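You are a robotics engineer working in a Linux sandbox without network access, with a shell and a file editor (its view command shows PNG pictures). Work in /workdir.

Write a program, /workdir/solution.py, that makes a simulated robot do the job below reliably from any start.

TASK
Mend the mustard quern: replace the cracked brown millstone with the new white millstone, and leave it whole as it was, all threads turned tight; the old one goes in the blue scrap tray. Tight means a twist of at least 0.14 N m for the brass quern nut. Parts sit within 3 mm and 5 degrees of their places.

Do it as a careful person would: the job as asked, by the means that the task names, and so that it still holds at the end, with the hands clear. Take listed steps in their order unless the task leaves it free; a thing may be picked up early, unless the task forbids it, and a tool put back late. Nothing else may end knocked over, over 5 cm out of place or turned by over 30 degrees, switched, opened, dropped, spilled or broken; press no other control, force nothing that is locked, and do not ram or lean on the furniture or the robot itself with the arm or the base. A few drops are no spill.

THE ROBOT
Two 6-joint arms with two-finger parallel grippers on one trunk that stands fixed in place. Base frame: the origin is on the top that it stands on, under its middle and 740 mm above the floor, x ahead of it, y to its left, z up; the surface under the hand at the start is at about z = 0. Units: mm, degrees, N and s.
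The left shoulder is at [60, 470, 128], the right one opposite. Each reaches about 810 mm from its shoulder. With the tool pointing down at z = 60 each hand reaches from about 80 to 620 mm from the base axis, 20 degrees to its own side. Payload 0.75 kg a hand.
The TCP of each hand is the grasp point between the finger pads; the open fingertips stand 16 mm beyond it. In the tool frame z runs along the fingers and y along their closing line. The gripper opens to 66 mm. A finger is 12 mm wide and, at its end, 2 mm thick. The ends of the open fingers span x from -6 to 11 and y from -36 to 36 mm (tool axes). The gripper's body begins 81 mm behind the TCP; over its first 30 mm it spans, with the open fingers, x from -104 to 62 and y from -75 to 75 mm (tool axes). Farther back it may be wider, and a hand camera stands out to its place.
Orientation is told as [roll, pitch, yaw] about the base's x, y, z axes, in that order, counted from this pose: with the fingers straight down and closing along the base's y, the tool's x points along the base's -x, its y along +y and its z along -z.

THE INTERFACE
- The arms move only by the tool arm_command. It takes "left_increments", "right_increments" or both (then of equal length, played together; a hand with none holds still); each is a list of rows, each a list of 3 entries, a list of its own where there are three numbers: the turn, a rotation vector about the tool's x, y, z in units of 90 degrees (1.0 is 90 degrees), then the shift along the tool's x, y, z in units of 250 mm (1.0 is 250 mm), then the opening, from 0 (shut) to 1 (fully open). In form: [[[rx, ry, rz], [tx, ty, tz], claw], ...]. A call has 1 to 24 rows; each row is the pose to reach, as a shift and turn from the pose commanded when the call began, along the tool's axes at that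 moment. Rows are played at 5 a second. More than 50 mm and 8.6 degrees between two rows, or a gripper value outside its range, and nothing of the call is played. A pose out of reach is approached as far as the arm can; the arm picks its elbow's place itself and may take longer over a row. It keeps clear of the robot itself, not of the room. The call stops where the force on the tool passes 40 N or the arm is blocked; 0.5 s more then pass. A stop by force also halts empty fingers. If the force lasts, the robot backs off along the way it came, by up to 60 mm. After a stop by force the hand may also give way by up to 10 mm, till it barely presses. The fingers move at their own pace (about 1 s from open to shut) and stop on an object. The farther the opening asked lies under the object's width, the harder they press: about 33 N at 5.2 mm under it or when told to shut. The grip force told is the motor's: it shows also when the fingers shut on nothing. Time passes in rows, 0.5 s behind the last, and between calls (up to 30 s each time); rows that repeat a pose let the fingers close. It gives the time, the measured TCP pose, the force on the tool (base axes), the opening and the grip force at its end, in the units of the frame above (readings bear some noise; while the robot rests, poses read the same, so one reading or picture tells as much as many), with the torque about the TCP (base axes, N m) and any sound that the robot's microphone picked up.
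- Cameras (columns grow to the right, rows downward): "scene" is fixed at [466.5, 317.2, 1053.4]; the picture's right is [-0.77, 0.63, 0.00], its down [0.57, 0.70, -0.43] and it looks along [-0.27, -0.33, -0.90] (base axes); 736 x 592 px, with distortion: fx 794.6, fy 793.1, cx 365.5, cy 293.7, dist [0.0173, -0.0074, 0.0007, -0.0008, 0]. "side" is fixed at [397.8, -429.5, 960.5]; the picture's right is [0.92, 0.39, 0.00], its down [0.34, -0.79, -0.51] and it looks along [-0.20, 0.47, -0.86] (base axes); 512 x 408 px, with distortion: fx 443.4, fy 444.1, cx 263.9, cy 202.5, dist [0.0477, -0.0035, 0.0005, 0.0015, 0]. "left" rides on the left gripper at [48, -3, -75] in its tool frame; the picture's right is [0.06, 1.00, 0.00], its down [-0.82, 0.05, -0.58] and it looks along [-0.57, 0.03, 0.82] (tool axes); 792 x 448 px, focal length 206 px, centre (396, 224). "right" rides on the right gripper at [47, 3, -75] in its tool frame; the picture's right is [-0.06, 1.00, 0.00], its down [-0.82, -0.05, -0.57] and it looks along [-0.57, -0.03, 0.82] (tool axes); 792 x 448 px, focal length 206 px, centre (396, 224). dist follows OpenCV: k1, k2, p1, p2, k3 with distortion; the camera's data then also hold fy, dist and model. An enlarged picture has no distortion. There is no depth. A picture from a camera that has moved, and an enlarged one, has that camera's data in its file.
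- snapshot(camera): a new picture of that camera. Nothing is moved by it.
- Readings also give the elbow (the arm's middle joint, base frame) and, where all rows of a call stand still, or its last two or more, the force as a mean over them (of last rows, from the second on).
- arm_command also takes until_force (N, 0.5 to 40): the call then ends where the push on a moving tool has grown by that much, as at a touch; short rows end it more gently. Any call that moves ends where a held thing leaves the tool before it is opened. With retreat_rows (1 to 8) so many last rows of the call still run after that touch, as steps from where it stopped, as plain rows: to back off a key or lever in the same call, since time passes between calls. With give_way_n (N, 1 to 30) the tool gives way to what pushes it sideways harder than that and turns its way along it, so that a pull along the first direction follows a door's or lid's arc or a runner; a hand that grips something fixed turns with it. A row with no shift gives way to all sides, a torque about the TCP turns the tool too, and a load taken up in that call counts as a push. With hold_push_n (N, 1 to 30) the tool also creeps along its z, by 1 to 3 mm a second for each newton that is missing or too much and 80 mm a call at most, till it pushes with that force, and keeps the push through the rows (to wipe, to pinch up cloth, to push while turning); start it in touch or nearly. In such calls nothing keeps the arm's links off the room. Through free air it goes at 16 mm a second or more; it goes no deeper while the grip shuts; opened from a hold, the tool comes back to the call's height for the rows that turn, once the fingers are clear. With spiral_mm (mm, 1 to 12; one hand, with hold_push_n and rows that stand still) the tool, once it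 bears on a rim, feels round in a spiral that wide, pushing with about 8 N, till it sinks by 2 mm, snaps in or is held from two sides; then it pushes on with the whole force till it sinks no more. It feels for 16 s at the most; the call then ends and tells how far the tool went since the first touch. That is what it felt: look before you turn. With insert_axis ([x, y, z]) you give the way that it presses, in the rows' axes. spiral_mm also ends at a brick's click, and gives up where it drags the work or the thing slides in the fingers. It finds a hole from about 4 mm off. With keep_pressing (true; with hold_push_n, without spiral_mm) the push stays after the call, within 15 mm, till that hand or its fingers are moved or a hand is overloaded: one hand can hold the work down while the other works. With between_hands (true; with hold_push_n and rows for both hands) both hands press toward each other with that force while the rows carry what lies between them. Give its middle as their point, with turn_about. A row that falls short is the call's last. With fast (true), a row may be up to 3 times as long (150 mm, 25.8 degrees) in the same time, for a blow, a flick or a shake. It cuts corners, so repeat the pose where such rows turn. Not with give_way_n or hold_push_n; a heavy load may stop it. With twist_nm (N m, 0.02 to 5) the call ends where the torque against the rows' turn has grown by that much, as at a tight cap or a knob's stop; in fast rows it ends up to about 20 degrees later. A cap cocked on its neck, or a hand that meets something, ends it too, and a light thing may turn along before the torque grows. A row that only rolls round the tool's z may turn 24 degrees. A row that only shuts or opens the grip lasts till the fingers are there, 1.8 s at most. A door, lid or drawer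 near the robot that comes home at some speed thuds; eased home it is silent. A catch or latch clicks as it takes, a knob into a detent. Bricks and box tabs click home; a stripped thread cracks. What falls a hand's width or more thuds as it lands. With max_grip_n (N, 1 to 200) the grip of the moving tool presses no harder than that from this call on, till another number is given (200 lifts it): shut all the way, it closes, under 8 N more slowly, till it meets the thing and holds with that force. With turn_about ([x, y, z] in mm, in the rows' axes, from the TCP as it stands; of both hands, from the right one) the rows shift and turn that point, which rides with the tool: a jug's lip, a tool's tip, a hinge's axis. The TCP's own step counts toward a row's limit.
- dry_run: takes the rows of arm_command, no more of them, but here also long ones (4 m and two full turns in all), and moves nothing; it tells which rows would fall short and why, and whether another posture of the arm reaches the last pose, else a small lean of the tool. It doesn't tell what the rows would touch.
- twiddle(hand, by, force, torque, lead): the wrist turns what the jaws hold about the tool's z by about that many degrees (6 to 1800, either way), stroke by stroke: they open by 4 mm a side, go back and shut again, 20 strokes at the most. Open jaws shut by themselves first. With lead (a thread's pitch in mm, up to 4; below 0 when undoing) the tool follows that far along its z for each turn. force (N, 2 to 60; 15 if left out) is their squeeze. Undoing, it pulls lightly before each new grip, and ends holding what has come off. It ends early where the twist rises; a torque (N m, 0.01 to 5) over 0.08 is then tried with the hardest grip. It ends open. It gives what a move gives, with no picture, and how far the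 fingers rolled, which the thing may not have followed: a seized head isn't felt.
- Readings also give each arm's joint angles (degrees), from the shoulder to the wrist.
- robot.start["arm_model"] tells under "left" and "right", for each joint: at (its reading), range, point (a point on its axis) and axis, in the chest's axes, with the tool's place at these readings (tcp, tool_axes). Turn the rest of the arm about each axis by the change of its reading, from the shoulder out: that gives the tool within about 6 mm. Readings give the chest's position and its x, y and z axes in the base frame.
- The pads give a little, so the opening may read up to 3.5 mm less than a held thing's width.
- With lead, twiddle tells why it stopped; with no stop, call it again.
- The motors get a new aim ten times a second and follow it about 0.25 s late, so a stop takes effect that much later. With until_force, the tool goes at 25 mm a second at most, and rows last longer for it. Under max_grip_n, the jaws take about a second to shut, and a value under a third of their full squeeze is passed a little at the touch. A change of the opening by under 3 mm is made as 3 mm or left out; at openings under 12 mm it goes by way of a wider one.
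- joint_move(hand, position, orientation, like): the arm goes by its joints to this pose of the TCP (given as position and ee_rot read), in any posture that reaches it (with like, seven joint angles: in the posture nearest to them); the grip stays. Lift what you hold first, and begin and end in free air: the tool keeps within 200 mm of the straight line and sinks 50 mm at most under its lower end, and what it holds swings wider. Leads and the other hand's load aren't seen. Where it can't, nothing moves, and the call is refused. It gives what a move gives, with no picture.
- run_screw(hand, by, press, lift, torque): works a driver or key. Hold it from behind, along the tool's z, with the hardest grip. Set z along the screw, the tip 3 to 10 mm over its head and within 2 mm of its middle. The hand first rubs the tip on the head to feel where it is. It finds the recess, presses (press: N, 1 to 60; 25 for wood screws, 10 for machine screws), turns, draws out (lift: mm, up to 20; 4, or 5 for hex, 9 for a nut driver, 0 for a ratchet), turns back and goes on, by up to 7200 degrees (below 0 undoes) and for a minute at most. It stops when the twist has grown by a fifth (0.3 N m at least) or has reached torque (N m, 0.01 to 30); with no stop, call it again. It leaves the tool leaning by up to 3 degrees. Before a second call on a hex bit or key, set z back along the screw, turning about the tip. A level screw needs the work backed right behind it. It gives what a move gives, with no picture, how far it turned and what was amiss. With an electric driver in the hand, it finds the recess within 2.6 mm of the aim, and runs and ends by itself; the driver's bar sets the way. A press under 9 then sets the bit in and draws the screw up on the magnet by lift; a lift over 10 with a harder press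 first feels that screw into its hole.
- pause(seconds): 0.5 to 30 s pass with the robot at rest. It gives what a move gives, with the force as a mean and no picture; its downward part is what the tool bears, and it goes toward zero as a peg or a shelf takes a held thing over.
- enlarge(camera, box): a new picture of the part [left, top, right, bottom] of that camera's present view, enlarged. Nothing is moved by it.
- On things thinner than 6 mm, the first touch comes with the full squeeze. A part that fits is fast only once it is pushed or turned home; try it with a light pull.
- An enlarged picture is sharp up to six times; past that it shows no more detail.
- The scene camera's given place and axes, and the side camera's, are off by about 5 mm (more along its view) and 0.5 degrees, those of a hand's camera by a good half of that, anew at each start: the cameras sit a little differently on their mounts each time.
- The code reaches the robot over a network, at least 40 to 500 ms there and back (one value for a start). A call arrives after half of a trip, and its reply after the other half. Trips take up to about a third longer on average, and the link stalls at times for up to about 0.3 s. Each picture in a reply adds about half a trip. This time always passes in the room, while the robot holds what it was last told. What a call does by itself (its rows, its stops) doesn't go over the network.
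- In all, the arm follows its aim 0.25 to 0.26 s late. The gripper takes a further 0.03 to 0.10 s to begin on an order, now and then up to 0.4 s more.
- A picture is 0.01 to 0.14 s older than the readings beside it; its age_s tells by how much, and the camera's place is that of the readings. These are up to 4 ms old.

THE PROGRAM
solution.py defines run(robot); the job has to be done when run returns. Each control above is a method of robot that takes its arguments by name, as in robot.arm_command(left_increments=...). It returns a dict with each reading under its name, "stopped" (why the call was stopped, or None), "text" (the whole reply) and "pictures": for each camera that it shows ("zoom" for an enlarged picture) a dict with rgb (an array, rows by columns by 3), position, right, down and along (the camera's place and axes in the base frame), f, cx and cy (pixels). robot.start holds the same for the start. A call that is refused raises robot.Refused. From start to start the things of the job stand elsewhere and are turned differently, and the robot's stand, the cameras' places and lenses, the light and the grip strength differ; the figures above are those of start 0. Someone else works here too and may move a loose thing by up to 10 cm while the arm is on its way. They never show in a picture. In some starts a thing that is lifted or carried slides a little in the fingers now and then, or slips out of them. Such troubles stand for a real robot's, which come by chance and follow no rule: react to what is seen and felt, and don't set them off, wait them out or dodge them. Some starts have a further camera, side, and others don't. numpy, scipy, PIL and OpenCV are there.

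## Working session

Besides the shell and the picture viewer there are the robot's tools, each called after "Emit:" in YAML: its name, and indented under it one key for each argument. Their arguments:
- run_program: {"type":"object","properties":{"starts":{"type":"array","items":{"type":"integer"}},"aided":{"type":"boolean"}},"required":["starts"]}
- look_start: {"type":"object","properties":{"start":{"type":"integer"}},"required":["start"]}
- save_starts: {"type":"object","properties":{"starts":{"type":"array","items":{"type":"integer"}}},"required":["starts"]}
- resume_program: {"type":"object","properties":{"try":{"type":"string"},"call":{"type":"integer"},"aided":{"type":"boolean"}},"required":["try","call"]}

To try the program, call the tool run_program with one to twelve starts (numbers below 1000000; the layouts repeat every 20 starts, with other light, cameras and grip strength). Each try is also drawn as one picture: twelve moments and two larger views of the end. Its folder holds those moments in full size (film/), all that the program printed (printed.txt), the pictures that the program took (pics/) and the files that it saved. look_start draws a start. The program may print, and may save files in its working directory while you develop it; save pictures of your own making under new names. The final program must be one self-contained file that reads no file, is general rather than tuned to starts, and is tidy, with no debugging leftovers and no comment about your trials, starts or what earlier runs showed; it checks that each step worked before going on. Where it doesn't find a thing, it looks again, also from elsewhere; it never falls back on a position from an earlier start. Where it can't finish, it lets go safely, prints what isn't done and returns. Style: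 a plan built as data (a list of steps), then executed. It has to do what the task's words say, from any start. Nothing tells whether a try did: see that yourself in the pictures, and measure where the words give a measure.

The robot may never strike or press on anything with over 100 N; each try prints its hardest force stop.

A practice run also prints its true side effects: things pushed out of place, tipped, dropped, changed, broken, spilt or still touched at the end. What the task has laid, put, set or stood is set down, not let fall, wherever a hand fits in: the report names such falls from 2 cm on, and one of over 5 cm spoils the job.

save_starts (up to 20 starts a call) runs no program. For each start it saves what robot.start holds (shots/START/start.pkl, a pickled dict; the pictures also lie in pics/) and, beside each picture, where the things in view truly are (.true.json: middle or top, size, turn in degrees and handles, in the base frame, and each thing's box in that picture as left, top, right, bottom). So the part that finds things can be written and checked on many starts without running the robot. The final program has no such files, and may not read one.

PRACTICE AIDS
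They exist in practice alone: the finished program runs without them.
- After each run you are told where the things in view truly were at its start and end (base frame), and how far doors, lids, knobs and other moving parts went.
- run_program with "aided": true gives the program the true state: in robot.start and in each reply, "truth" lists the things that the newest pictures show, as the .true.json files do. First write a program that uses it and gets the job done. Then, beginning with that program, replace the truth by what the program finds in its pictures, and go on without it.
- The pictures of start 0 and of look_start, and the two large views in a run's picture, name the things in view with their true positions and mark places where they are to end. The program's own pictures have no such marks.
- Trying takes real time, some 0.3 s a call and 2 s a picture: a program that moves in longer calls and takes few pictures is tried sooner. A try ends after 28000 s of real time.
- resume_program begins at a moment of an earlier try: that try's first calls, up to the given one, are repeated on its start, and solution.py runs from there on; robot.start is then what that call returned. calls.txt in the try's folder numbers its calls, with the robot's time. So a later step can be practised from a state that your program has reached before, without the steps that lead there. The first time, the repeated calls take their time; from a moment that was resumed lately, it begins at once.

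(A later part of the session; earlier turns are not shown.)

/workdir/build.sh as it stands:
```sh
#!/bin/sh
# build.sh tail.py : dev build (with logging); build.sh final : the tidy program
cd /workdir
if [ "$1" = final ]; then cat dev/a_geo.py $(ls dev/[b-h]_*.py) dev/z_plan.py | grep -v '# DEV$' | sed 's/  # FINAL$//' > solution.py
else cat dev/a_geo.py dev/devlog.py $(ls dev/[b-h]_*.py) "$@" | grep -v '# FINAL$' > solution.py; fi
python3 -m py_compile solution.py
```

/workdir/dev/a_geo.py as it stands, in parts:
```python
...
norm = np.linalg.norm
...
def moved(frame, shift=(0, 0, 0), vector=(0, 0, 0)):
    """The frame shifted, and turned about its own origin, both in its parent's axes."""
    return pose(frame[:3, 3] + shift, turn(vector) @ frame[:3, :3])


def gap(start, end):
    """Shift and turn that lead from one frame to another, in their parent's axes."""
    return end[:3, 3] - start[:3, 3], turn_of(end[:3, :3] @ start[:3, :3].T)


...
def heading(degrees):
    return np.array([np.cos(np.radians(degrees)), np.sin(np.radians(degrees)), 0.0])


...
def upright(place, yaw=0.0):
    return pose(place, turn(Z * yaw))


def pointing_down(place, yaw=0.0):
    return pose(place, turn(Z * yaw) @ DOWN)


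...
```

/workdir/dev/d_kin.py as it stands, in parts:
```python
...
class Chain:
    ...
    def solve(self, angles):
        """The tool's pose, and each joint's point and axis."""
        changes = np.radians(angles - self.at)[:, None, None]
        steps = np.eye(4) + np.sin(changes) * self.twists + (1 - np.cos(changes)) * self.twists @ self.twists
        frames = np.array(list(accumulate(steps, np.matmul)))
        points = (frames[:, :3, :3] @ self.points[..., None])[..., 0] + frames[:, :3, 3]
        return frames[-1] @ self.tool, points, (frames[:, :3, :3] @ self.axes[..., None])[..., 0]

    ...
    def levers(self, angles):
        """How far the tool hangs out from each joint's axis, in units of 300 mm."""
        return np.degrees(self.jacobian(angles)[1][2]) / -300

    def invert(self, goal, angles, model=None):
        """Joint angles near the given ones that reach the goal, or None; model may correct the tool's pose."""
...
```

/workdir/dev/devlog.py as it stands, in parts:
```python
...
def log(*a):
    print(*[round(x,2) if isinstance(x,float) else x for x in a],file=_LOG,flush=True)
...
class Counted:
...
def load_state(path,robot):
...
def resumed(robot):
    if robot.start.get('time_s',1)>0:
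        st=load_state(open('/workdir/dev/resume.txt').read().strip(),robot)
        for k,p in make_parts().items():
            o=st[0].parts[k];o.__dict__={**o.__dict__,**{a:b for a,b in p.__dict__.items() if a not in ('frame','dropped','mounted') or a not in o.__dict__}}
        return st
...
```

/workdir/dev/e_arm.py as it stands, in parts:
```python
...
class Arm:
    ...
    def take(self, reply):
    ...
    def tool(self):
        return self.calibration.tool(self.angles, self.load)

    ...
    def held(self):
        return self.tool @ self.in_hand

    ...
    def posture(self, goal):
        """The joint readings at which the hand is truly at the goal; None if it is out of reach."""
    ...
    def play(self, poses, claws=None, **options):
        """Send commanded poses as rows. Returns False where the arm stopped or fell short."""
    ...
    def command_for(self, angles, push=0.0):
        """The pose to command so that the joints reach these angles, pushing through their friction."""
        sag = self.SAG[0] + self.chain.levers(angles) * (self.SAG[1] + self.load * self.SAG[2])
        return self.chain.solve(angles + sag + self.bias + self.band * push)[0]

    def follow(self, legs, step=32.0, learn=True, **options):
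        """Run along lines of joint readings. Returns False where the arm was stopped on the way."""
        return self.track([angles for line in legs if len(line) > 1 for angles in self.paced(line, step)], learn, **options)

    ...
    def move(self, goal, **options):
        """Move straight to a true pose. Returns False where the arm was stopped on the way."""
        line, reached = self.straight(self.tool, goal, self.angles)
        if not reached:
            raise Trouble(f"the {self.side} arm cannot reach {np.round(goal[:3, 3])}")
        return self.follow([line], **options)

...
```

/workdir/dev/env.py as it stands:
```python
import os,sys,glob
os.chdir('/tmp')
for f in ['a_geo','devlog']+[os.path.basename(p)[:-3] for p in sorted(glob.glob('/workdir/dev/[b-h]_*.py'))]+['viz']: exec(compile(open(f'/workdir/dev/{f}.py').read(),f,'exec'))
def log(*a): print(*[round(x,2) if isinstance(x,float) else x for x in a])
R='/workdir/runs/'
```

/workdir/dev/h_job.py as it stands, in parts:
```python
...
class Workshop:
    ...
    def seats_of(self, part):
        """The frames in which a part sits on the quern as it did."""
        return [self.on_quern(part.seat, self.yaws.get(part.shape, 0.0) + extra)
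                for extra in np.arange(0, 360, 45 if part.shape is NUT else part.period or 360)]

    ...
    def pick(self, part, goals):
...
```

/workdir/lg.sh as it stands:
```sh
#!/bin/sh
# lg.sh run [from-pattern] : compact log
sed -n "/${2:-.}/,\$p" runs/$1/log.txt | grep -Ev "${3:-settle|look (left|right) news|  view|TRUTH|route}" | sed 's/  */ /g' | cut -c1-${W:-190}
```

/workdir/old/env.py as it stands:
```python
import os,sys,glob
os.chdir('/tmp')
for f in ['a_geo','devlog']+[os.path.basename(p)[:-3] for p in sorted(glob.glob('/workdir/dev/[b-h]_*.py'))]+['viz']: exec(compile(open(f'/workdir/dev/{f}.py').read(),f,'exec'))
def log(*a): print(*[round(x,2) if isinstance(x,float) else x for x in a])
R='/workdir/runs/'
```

View /workdir/runs/026_start18/film.png

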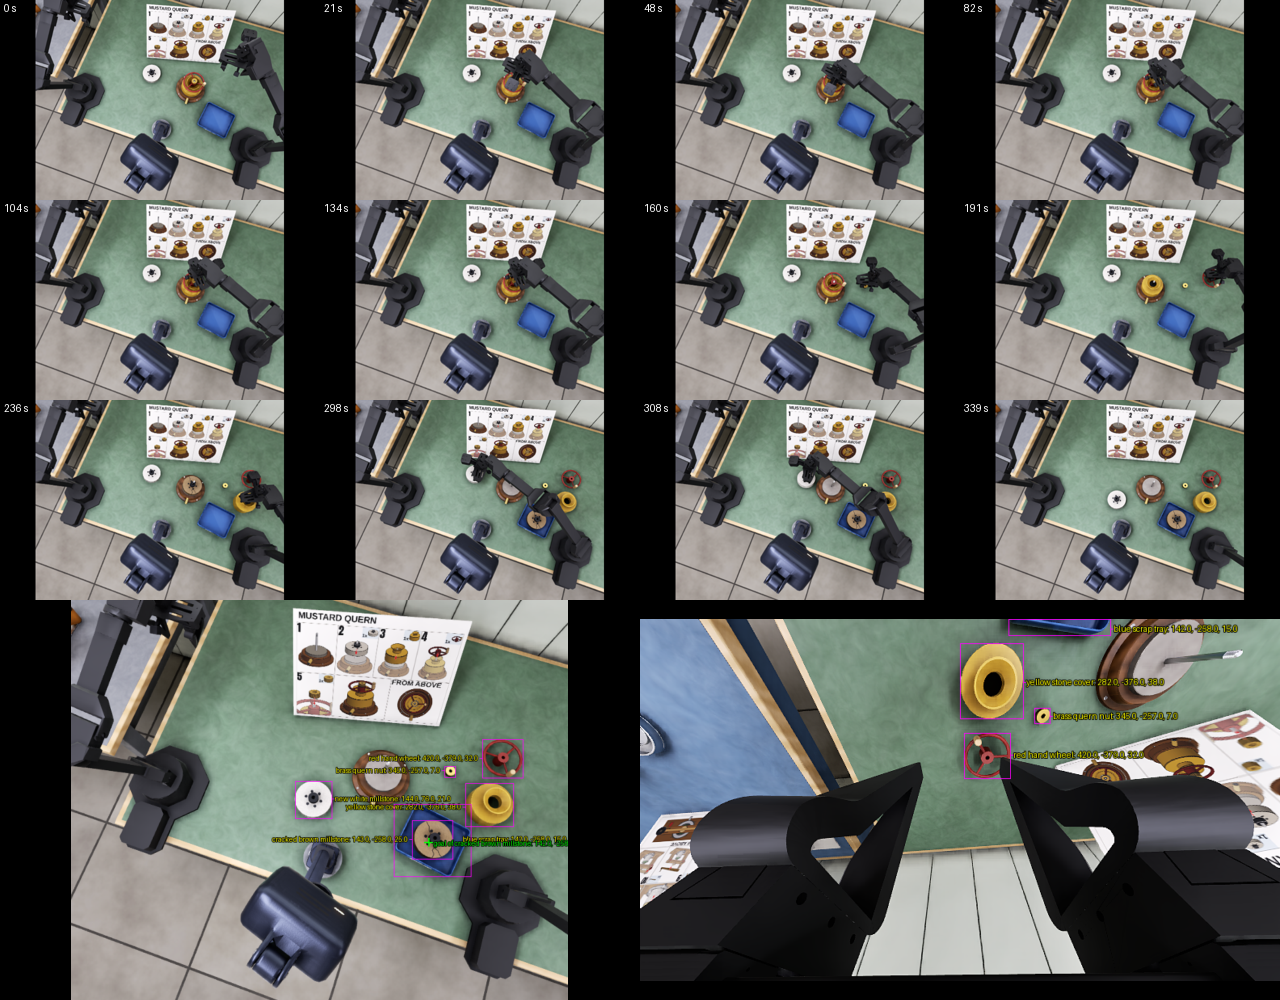

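```bash
cd /workdir; for d in runs/02[56]_*; do echo == $d; grep -E "STOP|resync" $d/log.txt | sed 's/  */ /g; s/(the readings.*//; s/; the commanded.*//; s/w .*\] stopped in//' | cut -c1-150; done
```

```text
== runs/025_start11
 STOP 625.2 tool [275.82 -81.15 146.25]  row 19 (right hand): the torque grew by the amount asked
 resync [ 0.36 -0.7 -3.77] [-0.34 -0.05 1.48]
== runs/025_start21
 STOP 379.4 tool [273.08 -86.6 154.28]  row 19 (left hand): the force on the tool passed its limit at 48 N 
 resync [ -1.15 0.32 -13.57] [ 1.49 0.7 -0.14]
 STOP 672.1 tool [273.48 -85.11 146.47]  row 20 (right hand): the torque grew by the amount asked
 resync [ 0.93 0.17 -2.35] [-0.19 0.05 1.51]
== runs/025_start8
== runs/026_start12
 STOP 586.3 tool [182.01 28.36 146.25]  row 19 (left hand): the torque grew by the amount asked
 resync [-0. 0.44 -3.59] [0.63 0.13 1.75]
== runs/026_start13
 STOP 382.6 tool [131.51 22.71 140.66]  row 24 (right hand): the force on the tool passed its limit at 44 N 
 resync [-0.98 -1.47 5.28] [0.05 0.13 0.18]
== runs/026_start16
 STOP 464.6 tool [ 230.31 -178.41 51.19]  row 6 (right hand): the held thing left the tool
 resync [ 2.14 -0.69 2.74] [-0.32 -0.19 -0.06]
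 STOP 622.6 tool [132.16 -15.85 146.52]  row 15 (right hand): the torque grew by the amount asked
 resync [-0.24 0.42 -3.42] [-0.3 0.01 1.52]
== runs/026_start18
 STOP 297.9 tool [284.62 130.68 46.31]  row 5 (right hand): the force on the tool passed its limit at 40 N 
 STOP 300.4 tool [283.82 113.32 47.55]  row 9 (right hand): the force on the tool passed its limit at 40 N 
 STOP 302.9 tool [284.46 95.22 49.55]  row 9 (right hand): the force on the tool passed its limit at 40 N 
 STOP 305.4 tool [282.45 80.22 51.05]  row 9 (right hand): the force on the tool passed its limit at 40 N 
 STOP 307.8 tool [281.68 64.09 52.91]  row 9 (right hand): the force on the tool passed its limit at 40 N 
 resync [ 2.45 -0.54 -44.14] [-3.92 1.04 0.02]
== runs/026_start25
 STOP 250.0 tool [ 170.28 -199.52 66.75]  row 18 (right hand): the held thing left the tool
 resync [-0.06 0. 1.74] [-0.15 -0.23 0.26]
 STOP 690.2 tool [140.33 -13.46 156.35]  row 7 (right hand): the force on the tool passed its limit at 40 N 
 resync [ 0.22 -0.03 -3.19] [-0.34 -0.35 -0.01]
 STOP 889.5 tool [140.56 -11.64 147.27]  row 7 (right hand): the torque grew by the amount asked
 resync [ 0.23 0.25 -4.7 ] [-0.5 -0.13 0.9 ]
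== runs/026_start27
 STOP 643.9 tool [141.27 26.84 144.23]  row 13 (left hand): the torque grew by the amount asked
 resync [ 0.16 0.32 -2.88] [0.73 0.15 1.33]
== runs/026_start29
 STOP 339.2 tool [ 298.94 -229.26 72.6 ]  row 9 (right hand): the force on the tool passed its limit at 47 N 
 resync [ 5.64 0.82 -1.06] [-0.1 0.71 0.08]
 STOP 757.0 tool [217.01 -21.24 145.03]  row 14 (right hand): the torque grew by the amount asked
 resync [ 0.09 0.53 -0.62] [ 0.07 -0.12 1.8 ]
== runs/026_start30
 STOP 626.2 tool [270.59 22.82 145.89]  row 16 (left hand): the torque grew by the amount asked
 resync [-0.49 0.26 -1.15] [0.05 0.23 1.75]
== runs/026_start34
 STOP 567.8 tool [267.43 -87.65 146.87]  row 15 (right hand): the torque grew by the amount asked
 resync [-0.21 -1.08 -1.42] [-0.18 0.12 1.67]
== runs/026_start35
 STOP 332.4 tool [287.4 12.46 196.52]  row 14 (left hand): the held thing left the tool
 resync [-1.38 -2.26 -3.06] [ 0.91 0.34 -0.02]
 STOP 365.1 tool [288.46 45.09 70.85]  row 9 (right hand): the force on the tool passed its limit at 40 N 
 STOP 367.7 tool [287.33 35. 63.01]  row 7 (right hand): the force on the tool passed its limit at 40 N 
 STOP 370.1 tool [286.41 28.56 64.91]  row 7 (right hand): the force on the tool passed its limit at 40 N 
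 STOP 372.9 tool [285.37 21.21 69.78]  row 8 (right hand): the force on the tool passed its limit at 40 N 
 resync [ -0.36 -0.23 -11.4 ] [-0.94 0.46 0.14]
 STOP 388.5 tool [192.55 76.52 44.38]  row 5 (right hand): the force on the tool passed its limit at 40 N 
 resync [ -1.25 -3.73 -12.01] [-1.2 0.26 0.39]
== runs/026_start37
 STOP 342.2 tool [133.09 -16.14 163.92]  row 18 (right hand): the force on the tool passed its limit at 45 N 
 resync [ -0.07 -2.22 -10.99] [-1.32 0.2 0.08]
 STOP 612.3 tool [128.57 -15.21 146.49]  row 16 (right hand): the torque grew by the amount asked
 resync [ 1.02 -0.49 -4.18] [-0.66 -0.15 0.6 ]
== runs/026_start8
 STOP 334.4 tool [253.91 84.4 171.96]  row 11 (left hand): the held thing left the tool
 resync [ 4.43 -1.01 0.25] [ 0.78 0.24 -0.12]
 STOP 357.8 tool [294.58 139.65 74.15]  row 7 (left hand): the held thing left the tool
 resync [1.14 0.38 0.02] [0.78 0.6 0.1 ]
 STOP 541.0 tool [130.14 199.08 93.35]  row 5 (left hand): the held thing left the tool
 resync [-0.92 0.29 -0.06] [0.55 0.08 0.08]
```

```bash
cd /workdir; cat > /tmp/k.py <<'E'
exec(open('/workdir/dev/env.py').read())
for p in sorted(glob.glob(R+'026_start18/state_c*.pkl')+glob.glob(R+'026_start35/state_c*.pkl')):
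    shop,n=load_state(p,None)
    for a in shop.arms:
        if a.part:
            print(p[-30:],a.side,a.angles,'bias',a.bias,'band',a.band,'S',gap(a.read_pose,a.sent)[0],'lev',a.chain.levers(a.angles))
E
python3 /tmp/k.py; grep -n "" runs/026_start18/calls.txt | sed -n 152,170p | cut -c1-250; tail -12 runs/026_start18/joints.txt | python3 -c "
import sys,json,numpy as np
np.set_printoptions(precision=2,suppress=True,linewidth=200)
for l in sys.stdin:
    j=json.loads(l);print(j['t'],j['part'][:5],np.array(j['goal']),'short',np.array(j['goal'])-j['got'],'push',np.array(j['push']),'bias',np.array(j['bias']))"
```

```text
uns/026_start18/state_c158.pkl right [ 66.06  52.91  42.56  14.25  64.59 -29.47] bias [-0.03 -0.52 -0.19  0.05  0.2   0.25] band [0.11 0.6  0.41 0.08 0.23 0.11] S [ 2.75  5.82 33.76] lev [-0.    2.14  1.22 -0.15  0.22  0.  ]
uns/026_start18/state_c160.pkl right [ 65.37  51.61  44.1   14.42  68.42 -31.48] bias [-0.03 -0.52 -0.19  0.05  0.2   0.25] band [0.11 0.6  0.41 0.08 0.23 0.11] S [ 2.78  5.72 31.94] lev [-0.    2.09  1.18 -0.15  0.17  0.  ]
uns/026_start18/state_c162.pkl right [ 64.67  50.32  45.57  14.02  72.21 -32.1 ] bias [-0.03 -0.52 -0.19  0.05  0.2   0.25] band [0.11 0.6  0.41 0.08 0.23 0.11] S [ 2.78  5.58 30.18] lev [-0.    2.03  1.13 -0.15  0.13  0.  ]
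uns/026_start18/state_c164.pkl right [ 64.1   49.4   46.74  14.33  75.58 -32.83] bias [-0.03 -0.52 -0.19  0.05  0.2   0.25] band [0.11 0.6  0.41 0.08 0.23 0.11] S [ 2.77  5.44 28.64] lev [-0.    1.98  1.09 -0.16  0.09  0.  ]
uns/026_start18/state_c166.pkl right [ 63.34  47.87  49.15  14.7   77.88 -33.99] bias [-0.03 -0.52 -0.19  0.05  0.2   0.25] band [0.11 0.6  0.41 0.08 0.23 0.11] S [ 2.78  5.32 27.13] lev [-0.    1.93  1.05 -0.16  0.05  0.  ]
uns/026_start35/state_c179.pkl right [ 66.21  56.24  29.33   0.69  99.39 -10.8 ] bias [-0.22  0.05 -0.65 -0.11  0.5   0.13] band [0.15 0.74 0.46 0.1  0.33 0.26] S [ 4.08  2.83 21.61] lev [-0.    1.88  0.94 -0.01 -0.06  0.  ]
uns/026_start35/state_c181.pkl right [ 65.94  56.48  30.62   0.56 100.95  -9.62] bias [-0.22  0.05 -0.65 -0.11  0.5   0.13] band [0.15 0.74 0.46 0.1  0.33 0.26] S [ 4.17  3.08 20.72] lev [-0.    1.85  0.91 -0.01 -0.09  0.  ]
uns/026_start35/state_c183.pkl right [65.69 54.05 35.    0.72 99.4  -8.75] bias [-0.22  0.05 -0.65 -0.11  0.5   0.13] band [0.15 0.74 0.46 0.1  0.33 0.26] S [ 4.23  3.21 20.33] lev [-0.    1.83  0.9  -0.01 -0.1   0.  ]
uns/026_start35/state_c185.pkl right [ 65.49  56.05  30.61   0.66 105.    -8.02] bias [-0.22  0.05 -0.65 -0.11  0.5   0.13] band [0.15 0.74 0.46 0.1  0.33 0.26] S [ 3.98  2.73 19.55] lev [-0.    1.8   0.86 -0.01 -0.13  0.  ]
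152:152 292.0 s arm_command
153:153 292.1 s snapshot
154:154 293.6 s arm_command
155:155 295.7 s arm_command
156:156 295.8 s snapshot
157:157 297.9 s arm_command
158:158 298.0 s snapshot
159:159 300.4 s arm_command
160:160 300.5 s snapshot
161:161 302.9 s arm_command
162:162 303.0 s snapshot
163:163 305.4 s arm_command
164:164 305.5 s snapshot
165:165 307.8 s arm_command
166:166 307.9 s snapshot
167:167 308.1 s snapshot
168:168 313.7 s arm_command
169:169 313.8 s snapshot
170:170 314.5 s snapshot
278.2  [ 68.13 -19.09 135.34   2.67  62.14   2.71] short [-0.05  0.14  0.27  0.12 -0.13 -0.23] push [ 0. -1. -1.  0.  1.  0.] bias [ 0.04  0.21  0.07  0.1  -0.18  0.29]
284.5  [ 67.52  53.57  32.52  11.74  69.09 -21.43] short [-0.12 -0.35  1.73 -0.03 -1.09  0.  ] push [-1.  1. -1.  1.  1. -1.] bias [ 0.01  0.28  0.21  0.16 -0.24  0.17]
287.6  [ 66.96  54.35  36.94  13.93  64.84 -27.1 ] short [ 0.03 -0.77 -0.75  0.01  0.85 -0.37] push [-1.  1.  1.  1. -1. -1.] bias [-0.04  0.11  0.96  0.14 -0.79  0.18]
289.5  [ 66.96  54.35  36.93  13.93  64.85 -27.1 ] short [ 0.04 -0.5   0.26 -0.18 -0.02  0.27] push [ 0. -1. -1.  0.  1. -1.] bias [-0.03 -0.28  0.59  0.15 -0.36 -0.01]
292.0  [ 66.98  54.68  40.08  14.21  61.44 -27.81] short [ 0.01  0.2  -0.56 -0.01  0.58  0.19] push [ 1. -1.  1.  0. -1. -1.] bias [-0.01 -0.53  0.71  0.06 -0.37  0.13]
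295.7 white [ 67.    53.87  36.16  13.83  65.8  -26.96] short [-0.03 -0.19 -1.24  0.01  0.56  0.06] push [ 0. -1. -1. -1.  1.  1.] bias [-0.01 -0.43  0.43  0.05 -0.08  0.22]
313.7 white [ 71.76  34.76  67.8   27.68  71.94 -83.03] short [ 0.19 -4.81  0.33  0.16  0.36  0.39] push [ 1. -1.  1.  1. -1. -1.] bias [-0.03 -0.52 -0.19  0.05  0.2   0.25]
316.4 white [ 71.91  39.39  66.    27.65  72.98 -91.16] short [-0.13  0.1  -0.56 -0.23 -0.04  0.13] push [ 0. -1. -1.  0.  1. -1.] bias [-0.03 -0.52 -0.19  0.05  0.2   0.25]
319.6 white [ 71.91  40.32  67.18  27.91  71.06 -92.1 ] short [-0.24  2.15  0.35  0.08 -0.5  -0.41] push [-1.  1.  1.  0. -1. -1.] bias [-0.09 -0.47 -0.47 -0.06  0.18  0.32]
326.1 white [ 72.15  39.39  68.45  28.23  69.02 -92.97] short [-0.16  3.41  0.41 -0.16 -0.91 -0.3 ] push [ 0.  1.  1.  1. -1. -1.] bias [-0.09 -0.47 -0.47 -0.06  0.18  0.32]
329.9  [ 72.32  33.91  62.21  27.47  76.46 -88.98] short [-0.29  2.87  0.49 -0.29 -0.45 -0.24] push [ 0. -1. -1. -1.  1.  1.] bias [-0.09 -0.47 -0.47 -0.06  0.18  0.32]
338.8  [  6.1  -16.86  90.02   2.5  105.3    8.34] short [ 4.09 -0.44  1.26 -2.52 -0.95  3.46] push [-1. -1.  1. -1.  1.  1.] bias [-0.23  0.28 -0.22 -0.21 -0.05  0.2 ]
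```

```bash
cd /workdir; W=200 ./lg.sh 026_start35 "put the white" "settle|look .* news|  view|spot |STATE|TRUTH" | head -70; ls runs/026_start18/film
```

```text
##### put the white millstone on
 route 0 0 (0, 0, 0) 18.0
 route 0 0 (0, 0, 0) 18.0
 examine white millstone [250.6 218.83 0.36] 0.65 0.0 0.96
 route 0 0 (0, 0, 0) 18.0
 examine white millstone [250.59 218.83 0.31] 0.68 0.0 0.96
 route 0 0 (0, 0, 0) 18.0
 examine white millstone [250.64 218.83 0.31] 0.61 0.0 0.97
 reach white millstone [250.55 218.75 0.25] 0.95
 reach white millstone [250.53 218.39 0.26] 0.98
gripped 325.5 tool [249.84 218.76 45.76] w 27.7 32.4 F [ 1.1 0.2 -1.3] [0.04, -0.12, -0.03] 
 held 327.6 z 30 true-est [-1. -2. 0.] tilt 0 0 w 27.7
 in hand white millstone [18.47 0.22 42.19] [ 0.12 0.14 -0. ] 0.98
 route 1 1 (0, 0, 0) 18.0
 held 332.4 z 151 true-est [ -3. 48. -151.] tilt 0 1 w 0.0
 STOP 332.4 tool [287.4 12.46 196.52] w 0.0 26.4 F [ 0.7 -3.3 0.8] [0.14, 0.03, 0.02] stopped in row 14 (left hand): the held thing left the tool; the commanded pose is now the measured one heard: thu
!!! TROUBLE the white millstone slipped out of the fingers 
 route 0 0 (0, 0, 0) 18.0
 resync [-1.38 -2.26 -3.06] [ 0.91 0.34 -0.02]
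 route 0 0 (-60, 0, 0) 18.0
 examine white millstone [286.87 61.37 0.07] -10.92 0.0 0.98
 reach white millstone [286.95 61.41 -0.1 ] 0.98
 reach white millstone [287.21 61.4 -0.04] 0.97
gripped 359.5 tool [287.32 63.71 43.05] w 26.6 32.5 F [ 5.5 10.6 2.2] [-0.2, 0.19, 0.0] 
 held 361.7 z 25 true-est [-2. -1. 0.] tilt 0 0 w 26.6
 in hand white millstone [ 2.78 0.62 43.36] [-0.06 0.02 0. ] 0.97
 route 2 2 (0, 0, 0) 18.0
 held 365.1 z 28 true-est [-0. 1. -1.] tilt 8 6 w 25.7
 STOP 365.1 tool [288.46 45.09 70.85] w 25.7 33.0 F [ -4.4 -10.5 -7.1] [0.11, -0.01, 0.02] stopped in row 9 (right hand): the force on the tool passed its limit at 40 N (the readings are from after th
!!! TROUBLE the right arm was stopped on its way 
 route 1 2 (0, 0, 0) 8.25
 held 367.7 z 21 true-est [-1. -1. -1.] tilt 24 9 w 25.7
 STOP 367.7 tool [287.33 35. 63.01] w 25.7 32.3 F [ -4.3 -10.3 -6.8] [0.15, -0.05, -0.01] stopped in row 7 (right hand): the force on the tool passed its limit at 40 N (the readings are from after the
!!! TROUBLE the right arm was stopped on its way 
 route 1 0 (0, 0, 0) 2.58
 held 370.1 z 23 true-est [-1. -1. -1.] tilt 24 9 w 25.7
 STOP 370.1 tool [286.41 28.56 64.91] w 25.7 33.0 F [-3.7 -8.6 -4.9] [0.1, -0.07, -0.01] stopped in row 7 (right hand): the force on the tool passed its limit at 40 N (the readings are from after the 
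!!! TROUBLE the right arm was stopped on its way 
 route 2 3 (0, 0, 0) 8.83
 held 372.9 z 28 true-est [-1. -2. -2.] tilt 34 12 w 25.7
 STOP 372.9 tool [285.37 21.21 69.78] w 25.7 33.7 F [-4.4 -9.7 -6.2] [0.18, -0.1, 0.01] stopped in row 8 (right hand): the force on the tool passed its limit at 40 N (the readings are from after the s
!!! TROUBLE the right arm was stopped on its way 
 route 1 0 (0, 0, 0) 1.69
 held 378.5 z 37 true-est [-2. -2. -2.] tilt 22 1 w 25.7
 resync [ -0.36 -0.23 -11.4 ] [-0.94 0.46 0.14]
 in hand white millstone [ 3.1 0.23 42.23] [-0.26 -3.18 0.04] 0.4
 in hand white millstone [ 5.75 0.34 44.27] [-0.1 -4.1 0.05] 0.42
 in hand white millstone [ 3. 0.25 42.07] [-0.1 -3.46 0.05] 0.39
 in hand white millstone [ 9.71 0.38 45.03] [-5.16 4.71 -0.14] 0.42
 surface table 0.5972098
 route 0 0 (0, 0, 0) 18.0
 held 385.2 z 58 true-est [-0. -2. -3.] tilt 21 0 w 25.7
 in hand white millstone [ 2.72 0.12 41.73] [ 5.09 -1.93 0.08] 0.38
 in hand white millstone [ 2.76 0.11 41.73] [ 5.06 -1.95 0.09] 0.38
 in hand white millstone [ 2.21 0.59 41.87] [ 5.74 -0.96 0.05] 0.41
 in hand white millstone [11.69 0.63 44.11] [-21.46 -0.11 0.47] 0.96
 surface table 1.0
 held 388.5 z -0 true-est [-1. 1. 2.] tilt 1 20 w 25.7
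 STOP 388.5 tool [192.55 76.52 44.38] w 25.7 33.4 F [-1.5 -7.3 -1. ] [0.18, -0.05, -0.06] stopped in row 5 (right hand): the force on the tool passed its limit at 40 N (the readings are from after the
 held 390.8 z 0 true-est [-1. -3. -0.] tilt 0 0 w 25.7
letting go 390.8 tool [193.76 72.16 45.26] w 25.7 33.0 F [-0.3 -5.5 1.1] [-0.06, -0.34, -0.09] stops so far: 5, the hardest at 40 N
 held 392.4 z 0 true-est [ 4. -5. -0.] tilt 0 1 w 47.8
 resync [ -1.25 -3.73 -12.01] [-1.2 0.26 0.39]
 examine white millstone [194.22 76.27 -0.21] -0.35 0.0 0.95
 route 0 0 (0, 0, 0) 18.0
00_0s.png
01_21s.png
02_48s.png
03_82s.png
04_104s.png
05_134s.png
06_160s.png
07_191s.png
08_236s.png
09_298s.png
10_308s.png
11_339s.png
```

```bash
cd /workdir; cat > /tmp/k.py <<'E'
exec(open('/workdir/dev/env.py').read())
import json
shop,n=load_state(R+'026_start18/state_c158.pkl',None)
C={a.side:a.chain for a in shop.arms}
rows=[]
for f in sorted(glob.glob(R+'02[456]_*/joints.txt')):
    for l in open(f):
        j=json.loads(l)
        if not j['learn'] and j['z']<60: continue
        c=C[j['side']];q=np.array(j['got']);tool,pts,ax=c.solve(q)
        h=lambda p:norm((p-c.shoulder)[:2])
        load={'':0,'brass nut':.1,'hand wheel':.3,'cover':.35}.get(j['part'],1)
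        rows.append((h(pts[2]),h(pts[4]),h(tool[:3,3]),load,j['goal'][1]-q[1],j['push'][1],j['goal'][1]-j['first'][1],j['bias'][1],j['z'],f[14:25],j['t'],j['side'],j['learn'],j['adrift']))
rows.sort(key=lambda r:-(0.35*r[0]+r[1]+.3*r[2]+.25*r[3]*r[2]))
for r in [r for r in rows if r[3]==1][:45]: print('elb %.0f wr %.0f tcp %.0f load %.1f short %.2f push %d dq %.1f bias %.2f z %.0f'%r[:9],*r[9:])
print()
for r in [r for r in rows if r[3]<1 and r[5]<0][:14]: print('elb %.0f wr %.0f tcp %.0f load %.1f short %.2f push %d dq %.1f bias %.2f z %.0f'%r[:9],*r[9:])
E
python3 /tmp/k.py
```

```text
elb 287 wr 585 tcp 660 load 1.0 short -0.64 push 1 dq 52.2 bias -0.70 z 82 024_start22 322.9 left True False
elb 283 wr 583 tcp 660 load 1.0 short -0.44 push -1 dq -2.4 bias -1.02 z 46 024_start22 326.4 left True False
elb 278 wr 578 tcp 658 load 1.0 short -0.19 push -1 dq -0.4 bias -0.43 z 70 026_start18 295.7 right True False
elb 278 wr 578 tcp 580 load 1.0 short 0.23 push 1 dq 0.1 bias -0.07 z 67 026_start35 361.7 right True False
elb 257 wr 553 tcp 632 load 1.0 short -0.42 push 1 dq 0.8 bias -0.94 z 58 024_start24 298.4 right True False
elb 253 wr 553 tcp 631 load 1.0 short -0.41 push 1 dq 47.7 bias -0.73 z 95 024_start24 294.4 right True False
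elb 266 wr 565 tcp 569 load 1.0 short 0.34 push 1 dq 13.7 bias 0.05 z 100 026_start35 385.2 right True False
elb 238 wr 529 tcp 603 load 1.0 short -0.67 push -1 dq -1.5 bias 0.29 z 63 026_start34 300.9 right True False
elb 226 wr 512 tcp 603 load 1.0 short -0.05 push 1 dq 0.3 bias -1.32 z 64 024_start20 261.7 right False False
elb 224 wr 512 tcp 603 load 1.0 short -0.09 push 1 dq 1.9 bias -1.27 z 73 024_start20 260.1 right True False
elb 226 wr 511 tcp 603 load 1.0 short 0.29 push 1 dq 0.2 bias -1.32 z 61 024_start20 263.3 right False False
elb 250 wr 538 tcp 534 load 1.0 short -0.97 push 1 dq 3.7 bias -0.79 z 189 024_start19 332.9 right True False
elb 217 wr 512 tcp 602 load 1.0 short -0.30 push 1 dq 37.8 bias -1.12 z 109 024_start20 256.8 right True False
elb 244 wr 531 tcp 539 load 1.0 short -0.11 push 1 dq 3.0 bias -0.11 z 201 026_start30 300.9 right True False
elb 209 wr 508 tcp 599 load 1.0 short -0.66 push -1 dq -0.3 bias -0.17 z 188 025_start11 331.4 left True False
elb 213 wr 507 tcp 598 load 1.0 short 0.39 push -1 dq -0.0 bias -0.64 z 112 025_start11 352.1 left False False
elb 209 wr 508 tcp 598 load 1.0 short -0.35 push -1 dq 44.2 bias 0.00 z 199 025_start11 328.9 left True False
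elb 213 wr 506 tcp 598 load 1.0 short 0.62 push 1 dq 0.5 bias -0.64 z 106 025_start11 354.0 left False False
elb 214 wr 505 tcp 598 load 1.0 short 0.46 push -1 dq -0.0 bias -0.64 z 97 025_start11 363.4 left False False
elb 214 wr 505 tcp 597 load 1.0 short 0.63 push 1 dq 0.5 bias -0.64 z 97 025_start11 365.5 left False False
elb 213 wr 505 tcp 597 load 1.0 short 0.96 push 1 dq 1.1 bias -0.64 z 99 025_start11 357.3 left False False
elb 206 wr 506 tcp 598 load 1.0 short -0.15 push -1 dq -0.4 bias -0.50 z 187 025_start11 333.1 left True False
elb 210 wr 509 tcp 590 load 1.0 short -1.29 push -1 dq 23.6 bias -0.98 z 183 024_start21 335.4 left True False
elb 206 wr 506 tcp 597 load 1.0 short -0.12 push -1 dq 0.0 bias -0.58 z 187 025_start11 334.6 left True False
elb 206 wr 506 tcp 597 load 1.0 short -0.01 push -1 dq 0.0 bias -0.64 z 188 025_start11 336.1 left True False
elb 206 wr 506 tcp 597 load 1.0 short -0.02 push 0 dq -0.1 bias -0.64 z 177 025_start11 339.3 left False False
elb 236 wr 525 tcp 542 load 1.0 short 0.10 push -1 dq -0.2 bias -0.52 z 62 026_start18 316.4 right True False
elb 237 wr 524 tcp 542 load 1.0 short -4.81 push -1 dq -13.0 bias -0.52 z 54 026_start18 313.7 right True True
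elb 210 wr 503 tcp 598 load 1.0 short 0.83 push 1 dq 1.9 bias -0.64 z 112 025_start11 345.8 left False False
elb 232 wr 522 tcp 547 load 1.0 short 2.15 push 1 dq 1.0 bias -0.47 z 71 026_start18 319.6 right False False
elb 236 wr 528 tcp 528 load 1.0 short -0.60 push -1 dq 33.1 bias 0.54 z 190 026_start29 407.2 left True False
elb 206 wr 506 tcp 589 load 1.0 short -0.56 push -1 dq -0.8 bias -1.62 z 179 024_start21 338.3 left True False
elb 205 wr 505 tcp 591 load 1.0 short -0.38 push -1 dq -0.3 bias -1.90 z 185 024_start21 340.0 left True False
elb 205 wr 505 tcp 590 load 1.0 short -0.20 push -1 dq -0.1 bias -0.49 z 189 025_start21 361.7 left True False
elb 206 wr 505 tcp 590 load 1.0 short -0.56 push -1 dq 24.4 bias -0.21 z 198 025_start21 358.7 left True False
elb 212 wr 503 tcp 589 load 1.0 short 0.16 push 1 dq 0.4 bias -1.97 z 95 024_start21 349.2 left False False
elb 204 wr 504 tcp 591 load 1.0 short -0.10 push -1 dq -0.2 bias -0.27 z 176 025_start21 374.9 left False False
elb 205 wr 504 tcp 590 load 1.0 short -0.12 push 1 dq 0.1 bias -0.21 z 188 025_start21 371.6 left True False
elb 204 wr 504 tcp 590 load 1.0 short -0.12 push -1 dq 0.0 bias -2.09 z 186 024_start21 341.6 left True False
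elb 204 wr 503 tcp 589 load 1.0 short 0.14 push 1 dq 0.1 bias -0.37 z 189 025_start21 368.2 left True False
elb 203 wr 503 tcp 589 load 1.0 short 0.19 push 0 dq 0.0 bias -0.56 z 188 025_start21 364.9 left True False
elb 204 wr 504 tcp 588 load 1.0 short 0.06 push -1 dq 0.0 bias -0.59 z 187 025_start21 363.3 left True False
elb 210 wr 502 tcp 588 load 1.0 short 0.37 push 1 dq 2.3 bias -2.15 z 101 024_start21 347.4 left True False
elb 203 wr 503 tcp 589 load 1.0 short 0.18 push 1 dq 0.0 bias -0.30 z 191 025_start21 369.8 left True False
elb 203 wr 503 tcp 588 load 1.0 short 0.19 push 1 dq 0.0 bias -0.46 z 190 025_start21 366.4 left True False

elb 280 wr 580 tcp 661 load 0.0 short -0.50 push -1 dq -0.6 bias -0.28 z 66 026_start18 289.5 right True False
elb 279 wr 578 tcp 661 load 0.0 short 0.20 push -1 dq -0.3 bias -0.53 z 50 026_start18 292.0 right True False
elb 279 wr 579 tcp 581 load 0.0 short -0.25 push -1 dq -1.0 bias 0.06 z 42 026_start35 357.6 right True False
elb 278 wr 578 tcp 581 load 0.0 short 0.12 push -1 dq -1.4 bias 0.51 z 61 026_start35 353.0 right True False
elb 252 wr 552 tcp 634 load 0.0 short 0.08 push -1 dq -1.5 bias -1.15 z 104 024_start24 307.0 right True False
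elb 244 wr 544 tcp 539 load 0.0 short -0.70 push -1 dq 54.3 bias -0.32 z 130 024_start19 301.2 right True False
elb 239 wr 538 tcp 537 load 0.0 short 0.03 push -1 dq 53.5 bias -0.25 z 141 026_start30 274.2 right True False
elb 213 wr 510 tcp 508 load 0.3 short 0.16 push -1 dq -1.1 bias -0.11 z 104 026_start25 549.0 left True False
elb 211 wr 509 tcp 508 load 0.3 short -0.22 push -1 dq 1.1 bias -0.13 z 118 026_start25 391.7 left True False
elb 236 wr 535 tcp 534 load 0.0 short -0.43 push -1 dq -0.5 bias -0.70 z 141 024_start19 315.7 right True False
elb 235 wr 535 tcp 531 load 0.0 short -0.05 push -1 dq -3.1 bias -0.67 z 139 024_start19 310.7 right True False
elb 234 wr 532 tcp 540 load 0.0 short -0.05 push -1 dq -0.1 bias -0.09 z 91 026_start30 295.3 right True False
elb 232 wr 532 tcp 539 load 0.0 short 0.02 push -1 dq -1.6 bias -0.24 z 140 026_start30 278.8 right True False
elb 232 wr 532 tcp 539 load 0.0 short 0.09 push -1 dq 0.3 bias -0.23 z 143 026_start30 283.1 right True False
```

```bash
cd /workdir; grep "STATE" runs/026_start18/log.txt | head -8; cat > dev/x9.py <<'E'


def run(robot):
    robot = Counted(robot); shop, number = resumed(robot)
    part = shop.parts["new stone"]
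    arm = shop.pick(part, shop.seats_of(part))
    q0 = arm.angles.copy(); c0 = arm.chain.invert(arm.sent, q0)
    def show(t):
        c = arm.chain.invert(arm.sent, arm.angles)
        log(t, arm.reply['time_s'], 'got', arm.angles - q0, 'cmd', None if c is None else c - q0, 'z %.1f' % arm.held[2, 3], 'F', arm.force, arm.reply['stopped'] or '', [k for k in arm.reply if 'reach' in k])
    show('start'); arm.take(robot.pause(seconds=3)); show('pause')
    for d in (-1, -2, -3, -4, -6):
        ok = arm.play([arm.chain.solve(c0 + [0, d, 0, 0, 0, 0])[0]] * 4); show(f'j2 {d}')
        if not ok: break
    for _ in range(3):
        arm.take(robot.pause(seconds=3)); show('pause')
    log(arm.reply['text'])
E
./build.sh dev/x9.py; echo /workdir/runs/026_start18/state_7.pkl > dev/resume.txt
```

```text
== STATE 1 call 7
== STATE 2 call 18
== STATE 3 call 74
== STATE 4 call 85
== STATE 5 call 105
== STATE 6 call 125
== STATE 7 call 146
== STATE c158 call 158
```

Emit:
resume_program:
  try: "026_start18"
  call: 146
  aided: true

```text
start 18: the program ran to its end; ended at 317 s after 19 calls; force stops 0; side effects: quern stone is still touched; picture: runs/027_start18/film.png
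truly, at the start (base frame, mm): new white millstone middle [278.0, 152.0, 21.0], turned -147.0 degrees; yellow stone cover middle [268.0, -80.0, 73.0], turned -90.0 degrees; red hand wheel middle [268.0, -81.0, 122.0], turned -90.0 degrees; brass quern nut middle [268.0, -80.0, 133.0], turned -90.0 degrees; cracked brown millstone middle [268.0, -80.0, 69.0], turned -90.0 degrees; quern scrap top [142.0, -258.0, 4.0], turned -99.0 degrees; blue scrap tray middle [142.0, -258.0, 15.0], turned -99.0 degrees; quern leaflet middle [510.0, 34.0, 133.0], turned -76.0 degrees
truly, at the end (base frame, mm): new white millstone middle [277.0, 150.0, 49.0], turned -148.0 degrees; yellow stone cover middle [282.0, -376.0, 38.0], turned -120.0 degrees; red hand wheel middle [420.0, -379.0, 32.0], turned -151.0 degrees; brass quern nut middle [345.0, -257.0, 7.0], turned 174.0 degrees; cracked brown millstone middle [143.0, -258.0, 25.0], turned -91.0 degrees; quern scrap top [142.0, -258.0, 4.0], turned -99.0 degrees; quern leaflet middle [510.0, 34.0, 133.0], turned -76.0 degrees; blue scrap tray middle [142.0, -258.0, 15.0], turned -99.0 degrees
```

```bash
cd /workdir; sed -n '/gripped/,$p' runs/027_start18/log.txt | grep -v "look\|view\|TRUTH" | sed 's/  */ /g' | cut -c1-200
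```

```text
gripped 293.1 tool [281.69 147.72 45.46] w 26.7 32.8 F [1.8 6.1 0.9] [-0.01, 0.12, 0.11] 
 held 295.2 z 24 true-est [-4. 2. -1.] tilt 1 1 w 26.7
 in hand white millstone [17.58 0.33 41.83] [-0.54 0.17 -0. ] 0.98
start 295.2 got [0. 0. 0. 0. 0. 0.] cmd [-0.01 -2.47 -1.49 0.02 0.03 0.29] z 22.8 F [ 1.7 4.2 -6.6] []
pause 299.6 got [ 0.07 -0.33 0.19 -0.17 0.03 0.09] cmd [-0.01 -2.47 -1.49 0.02 0.04 0.29] z 25.1 F [ 0.4 2.8 -6.7] []
 held 301.0 z 31 true-est [-4. 3. 1.] tilt 0 0 w 26.7
j2 -1 301.0 got [ 0.03 -0.42 -0.73 -0.08 0.67 0.04] cmd [-0.01 -3.47 -1.49 0.02 0.03 0.29] z 31.4 F [ 2.9 6.8 -7. ] []
 held 302.4 z 33 true-est [-3. 3. 1.] tilt 0 0 w 26.7
j2 -2 302.4 got [ 0.09 -0.54 -0.82 -0.17 0.61 0.08] cmd [-0.01 -4.47 -1.49 0.02 0.03 0.29] z 33.3 F [ 3.2 7.3 -7.5] []
 held 303.8 z 34 true-est [-3. 3. -0.] tilt 0 0 w 26.7
j2 -3 303.8 got [ 0.06 -0.52 -0.96 -0.12 0.66 0.06] cmd [-0.01 -5.47 -1.49 0.02 0.03 0.29] z 34.1 F [ 6.7 14.8 -8.4] []
 held 305.2 z 32 true-est [-4. 3. 0.] tilt 0 0 w 26.7
j2 -4 305.2 got [ 0.06 -0.53 -0.5 -0.07 0.32 0.03] cmd [-0.01 -6.48 -1.48 0.02 0.03 0.29] z 31.6 F [ 9.4 21.5 -9.4] []
 held 306.5 z 31 true-est [-4. 3. 0.] tilt 0 0 w 26.7
 STOP 306.5 tool [281.19 146.42 75.91] w 26.7 33.3 F [ 0.4 1.7 -3.7] [-0.05, 0.01, 0.02] stopped in row 4 (right hand): the arm was blocked; the commanded pose is now the measured one stops so far: 1 
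j2 -6 306.5 got [ 0.06 -0.57 -0.31 -0.15 0.46 0.13] cmd [-0.01 -2.8 -1.63 -0.01 0.52 0.41] z 30.6 F [ 0.4 1.7 -3.7] stopped in row 4 (right hand): the arm was blocked; the commanded pose is now the me
pause 310.1 got [ 0.05 -0.63 0.05 -0.07 0.31 0.02] cmd [-0.01 -2.8 -1.63 -0.01 0.52 0.41] z 29.2 F [ 0.1 0.1 -4.2] []
pause 313.7 got [ 0.05 -0.53 0.01 -0.11 0.34 0.03] cmd [-0.01 -2.8 -1.63 -0.01 0.52 0.41] z 28.2 F [ 0.3 -0.5 -3. ] []
pause 317.3 got [ 0.05 -0.43 -0.05 -0.1 0.41 0.11] cmd [-0.01 -2.8 -1.63 -0.01 0.52 0.41] z 27.4 F [-0.1 1.1 -4.6] []
time_s: 317.3
left_position: [329.9, 440.0, 319.1]
left_ee_rot: [0.0, -0.2, -0.2]
left_contact_force: [0.5, 0.3, 0.0]
left_mean force: [0.15, -0.11, 0.0]
left_ft_torque: [-0.03, 0.02, 0.0]
left_gripper_width: 66.0
left_gripper_force: 0.0
left_joint angles: [6.3, -14.3, 0.0, 87.8, 0.0, 106.4, 6.1]
left_elbow: [44.0, 471.9, 433.1]
right_position: [276.3, 150.4, 77.5]
right_ee_rot: [2.5, -26.7, 90.5]
right_contact_force: [-0.1, 1.1, -4.6]
right_mean force: [-0.02, -0.17, -4.08]
right_ft_torque: [-0.03, 0.0, 0.03]
right_gripper_width: 26.7
right_gripper_force: 32.9
right_joint angles: [66.9, 53.6, 0.0, 36.9, 13.8, 66.3, -27.2]
right_elbow: [167.9, -215.0, 257.9]
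chest position: [-0.0, 0.1, 128.0]
chest axes: [[1.0, 0.0, 0.0], [0.0, 1.0, 0.0], [0.0, 0.0, 1.0]]
stops so far: 1
```

```bash
cd /workdir; cat > dev/x9.py <<'E'


def run(robot):
    robot = Counted(robot); shop, number = resumed(robot)
    part = shop.parts["new stone"]
    arm = shop.pick(part, [upright((300, 400, 0))])
    log(arm.side, arm.in_hand)
    def test(r, z, b):
        goal = pointing_down(arm.chain.shoulder * [1, 1, 0] + r * heading(b) + z * Z, b)
        q = arm.posture(goal)
        if q is None: return log('no', r, z)
        arm.follow([list(np.linspace(arm.angles, q, 8))], learn=False)
        arm.play([arm.command_for(q + [0, 1, 0, 0, 0, 0])] * 3)
        q0 = arm.angles.copy(); out = []
        for n in (1, 1, 4):
            ok = arm.play([arm.command_for(q + [0, -2.5, 0, 0, 0, 0])] * n); out.append(arm.angles[1] - q0[1])
            if not ok: break
        tool, pts, _ = arm.chain.solve(q); h = lambda p: norm((p - arm.chain.shoulder)[:2])
        log('TEST t %.0f elb %.0f wr %.0f tcp %.0f' % (arm.reply['time_s'], h(pts[2]), h(pts[4]), h(tool[:3, 3])), 'start %.2f' % (q0[1] - q[1]), np.array(out), arm.force)
    arm.move(moved(arm.tool, 120 * Z))
    for r in (400, 450, 475, 490, 505, 520, 535, 490, 475): test(r, 200, -10)
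    for r in (400, 450, 475, 490, 505, 520, 535, 550): test(r, 85, -10)
    arm.take(robot.pause(seconds=30))
    for r in (535, 520, 505, 490, 475, 450): test(r, 85, -10)
E
./build.sh dev/x9.py
```

```text
(no output)
```

Emit:
resume_program:
  try: "026_start18"
  call: 146
  aided: true

```text
start 18: the program ran to its end; ended at 486 s after 132 calls; force stops 0; side effects: quern stone is still touched; picture: runs/028_start18/film.png
truly, at the start (base frame, mm): new white millstone middle [278.0, 152.0, 21.0], turned -147.0 degrees; yellow stone cover middle [268.0, -80.0, 73.0], turned -90.0 degrees; red hand wheel middle [268.0, -81.0, 122.0], turned -90.0 degrees; brass quern nut middle [268.0, -80.0, 133.0], turned -90.0 degrees; cracked brown millstone middle [268.0, -80.0, 69.0], turned -90.0 degrees; quern scrap top [142.0, -258.0, 4.0], turned -99.0 degrees; blue scrap tray middle [142.0, -258.0, 15.0], turned -99.0 degrees; quern leaflet middle [510.0, 34.0, 133.0], turned -76.0 degrees
truly, at the end (base frame, mm): new white millstone middle [500.0, 392.0, 72.0], turned -101.0 degrees; yellow stone cover middle [282.0, -376.0, 38.0], turned -120.0 degrees; red hand wheel middle [420.0, -379.0, 32.0], turned -151.0 degrees; brass quern nut middle [345.0, -257.0, 7.0], turned 174.0 degrees; cracked brown millstone middle [143.0, -258.0, 25.0], turned -91.0 degrees; quern scrap top [142.0, -258.0, 4.0], turned -99.0 degrees; quern leaflet middle [510.0, 34.0, 133.0], turned -76.0 degrees; blue scrap tray middle [142.0, -258.0, 15.0], turned -99.0 degrees
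```

```bash
cd /workdir; grep -E "TEST|STOP|^no|^left|^right" runs/028_start18/log.txt | sed 's/  */ /g' | cut -c1-200
```

```text
left [[-0.87 0.5 -0. 3.98]
TEST t 317 elb 95 wr 394 tcp 398 start -0.23 [-1.7 -1.9 -1.94] [ 6.4 -1.9 -3.5]
TEST t 323 elb 144 wr 445 tcp 449 start -0.50 [-1.35 -1.36 -1.48] [ 4.6 -0.1 -5.5]
TEST t 329 elb 170 wr 470 tcp 474 start -0.44 [-1.05 -1.13 -1.16] [ 2.4 -0.4 -7.1]
TEST t 335 elb 186 wr 485 tcp 489 start -0.38 [-1.09 -1.16 -1.3 ] [ 1.9 -0.8 -6.9]
TEST t 342 elb 203 wr 500 tcp 504 start -0.65 [-1.05 -1.02 -1.07] [ 4.5 -0.8 -5.5]
TEST t 348 elb 221 wr 515 tcp 519 start 0.14 [-0.65 -0.73 -0.74] [ 2.4 0.5 -7.6]
TEST t 354 elb 242 wr 530 tcp 534 start 0.03 [-2.31 -2.35 -2.44] [10.2 -0.9 -2.5]
TEST t 360 elb 186 wr 485 tcp 489 start 0.16 [-2.1 -2.28 -2.41] [ 9.6 -0.6 -3.2]
TEST t 366 elb 170 wr 470 tcp 474 start -0.38 [-1.91 -1.91 -2.02] [ 5.9 -0.1 -5.6]
TEST t 374 elb 121 wr 394 tcp 398 start -0.03 [-1.82 -1.87 -1.94] [ 2.2 -0.1 -7.2]
TEST t 380 elb 162 wr 444 tcp 448 start -0.11 [-1.9 -1.93 -2.03] [ 6.8 -0.3 -5.9]
TEST t 387 elb 183 wr 469 tcp 473 start -0.38 [-1.81 -1.84 -1.89] [ 6.9 -1.4 -5.6]
TEST t 393 elb 195 wr 484 tcp 488 start -0.19 [-1.21 -1.37 -1.37] [ 4.5 -0.6 -6.4]
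TEST t 399 elb 207 wr 499 tcp 503 start 0.13 [-1.8 -1.82 -1.9 ] [ 6.5 -2. -6.3]
TEST t 405 elb 220 wr 515 tcp 519 start -0.58 [-1.25 -1.3 -1.42] [ 6.9 -1.7 -6.1]
TEST t 412 elb 232 wr 530 tcp 534 start -0.46 [-1.45 -1.46 -1.56] [ 6.7 -1.1 -6.2]
TEST t 418 elb 246 wr 545 tcp 549 start -0.63 [-0.96 -1. -0.96] [ 3.6 -0.6 -8.1]
TEST t 455 elb 232 wr 530 tcp 534 start 0.48 [-1.95 -2.07 -2.13] [ 3.7 -1. -7.5]
TEST t 461 elb 220 wr 515 tcp 519 start 0.17 [-1.82 -1.93 -2. ] [ 6.3 -2. -6.4]
TEST t 467 elb 207 wr 499 tcp 503 start 0.23 [-1.76 -1.82 -1.86] [ 5.4 -1.2 -7.9]
TEST t 473 elb 195 wr 484 tcp 488 start 0.26 [-1.88 -1.99 -2.06] [ 5.3 -0.1 -6.6]
TEST t 480 elb 183 wr 469 tcp 473 start 0.38 [-2.01 -2.03 -2.1 ] [ 4.7 -1.7 -6.8]
TEST t 486 elb 162 wr 444 tcp 448 start 0.16 [-1.28 -1.32 -1.38] [ 2.7 0.4 -8. ]
```

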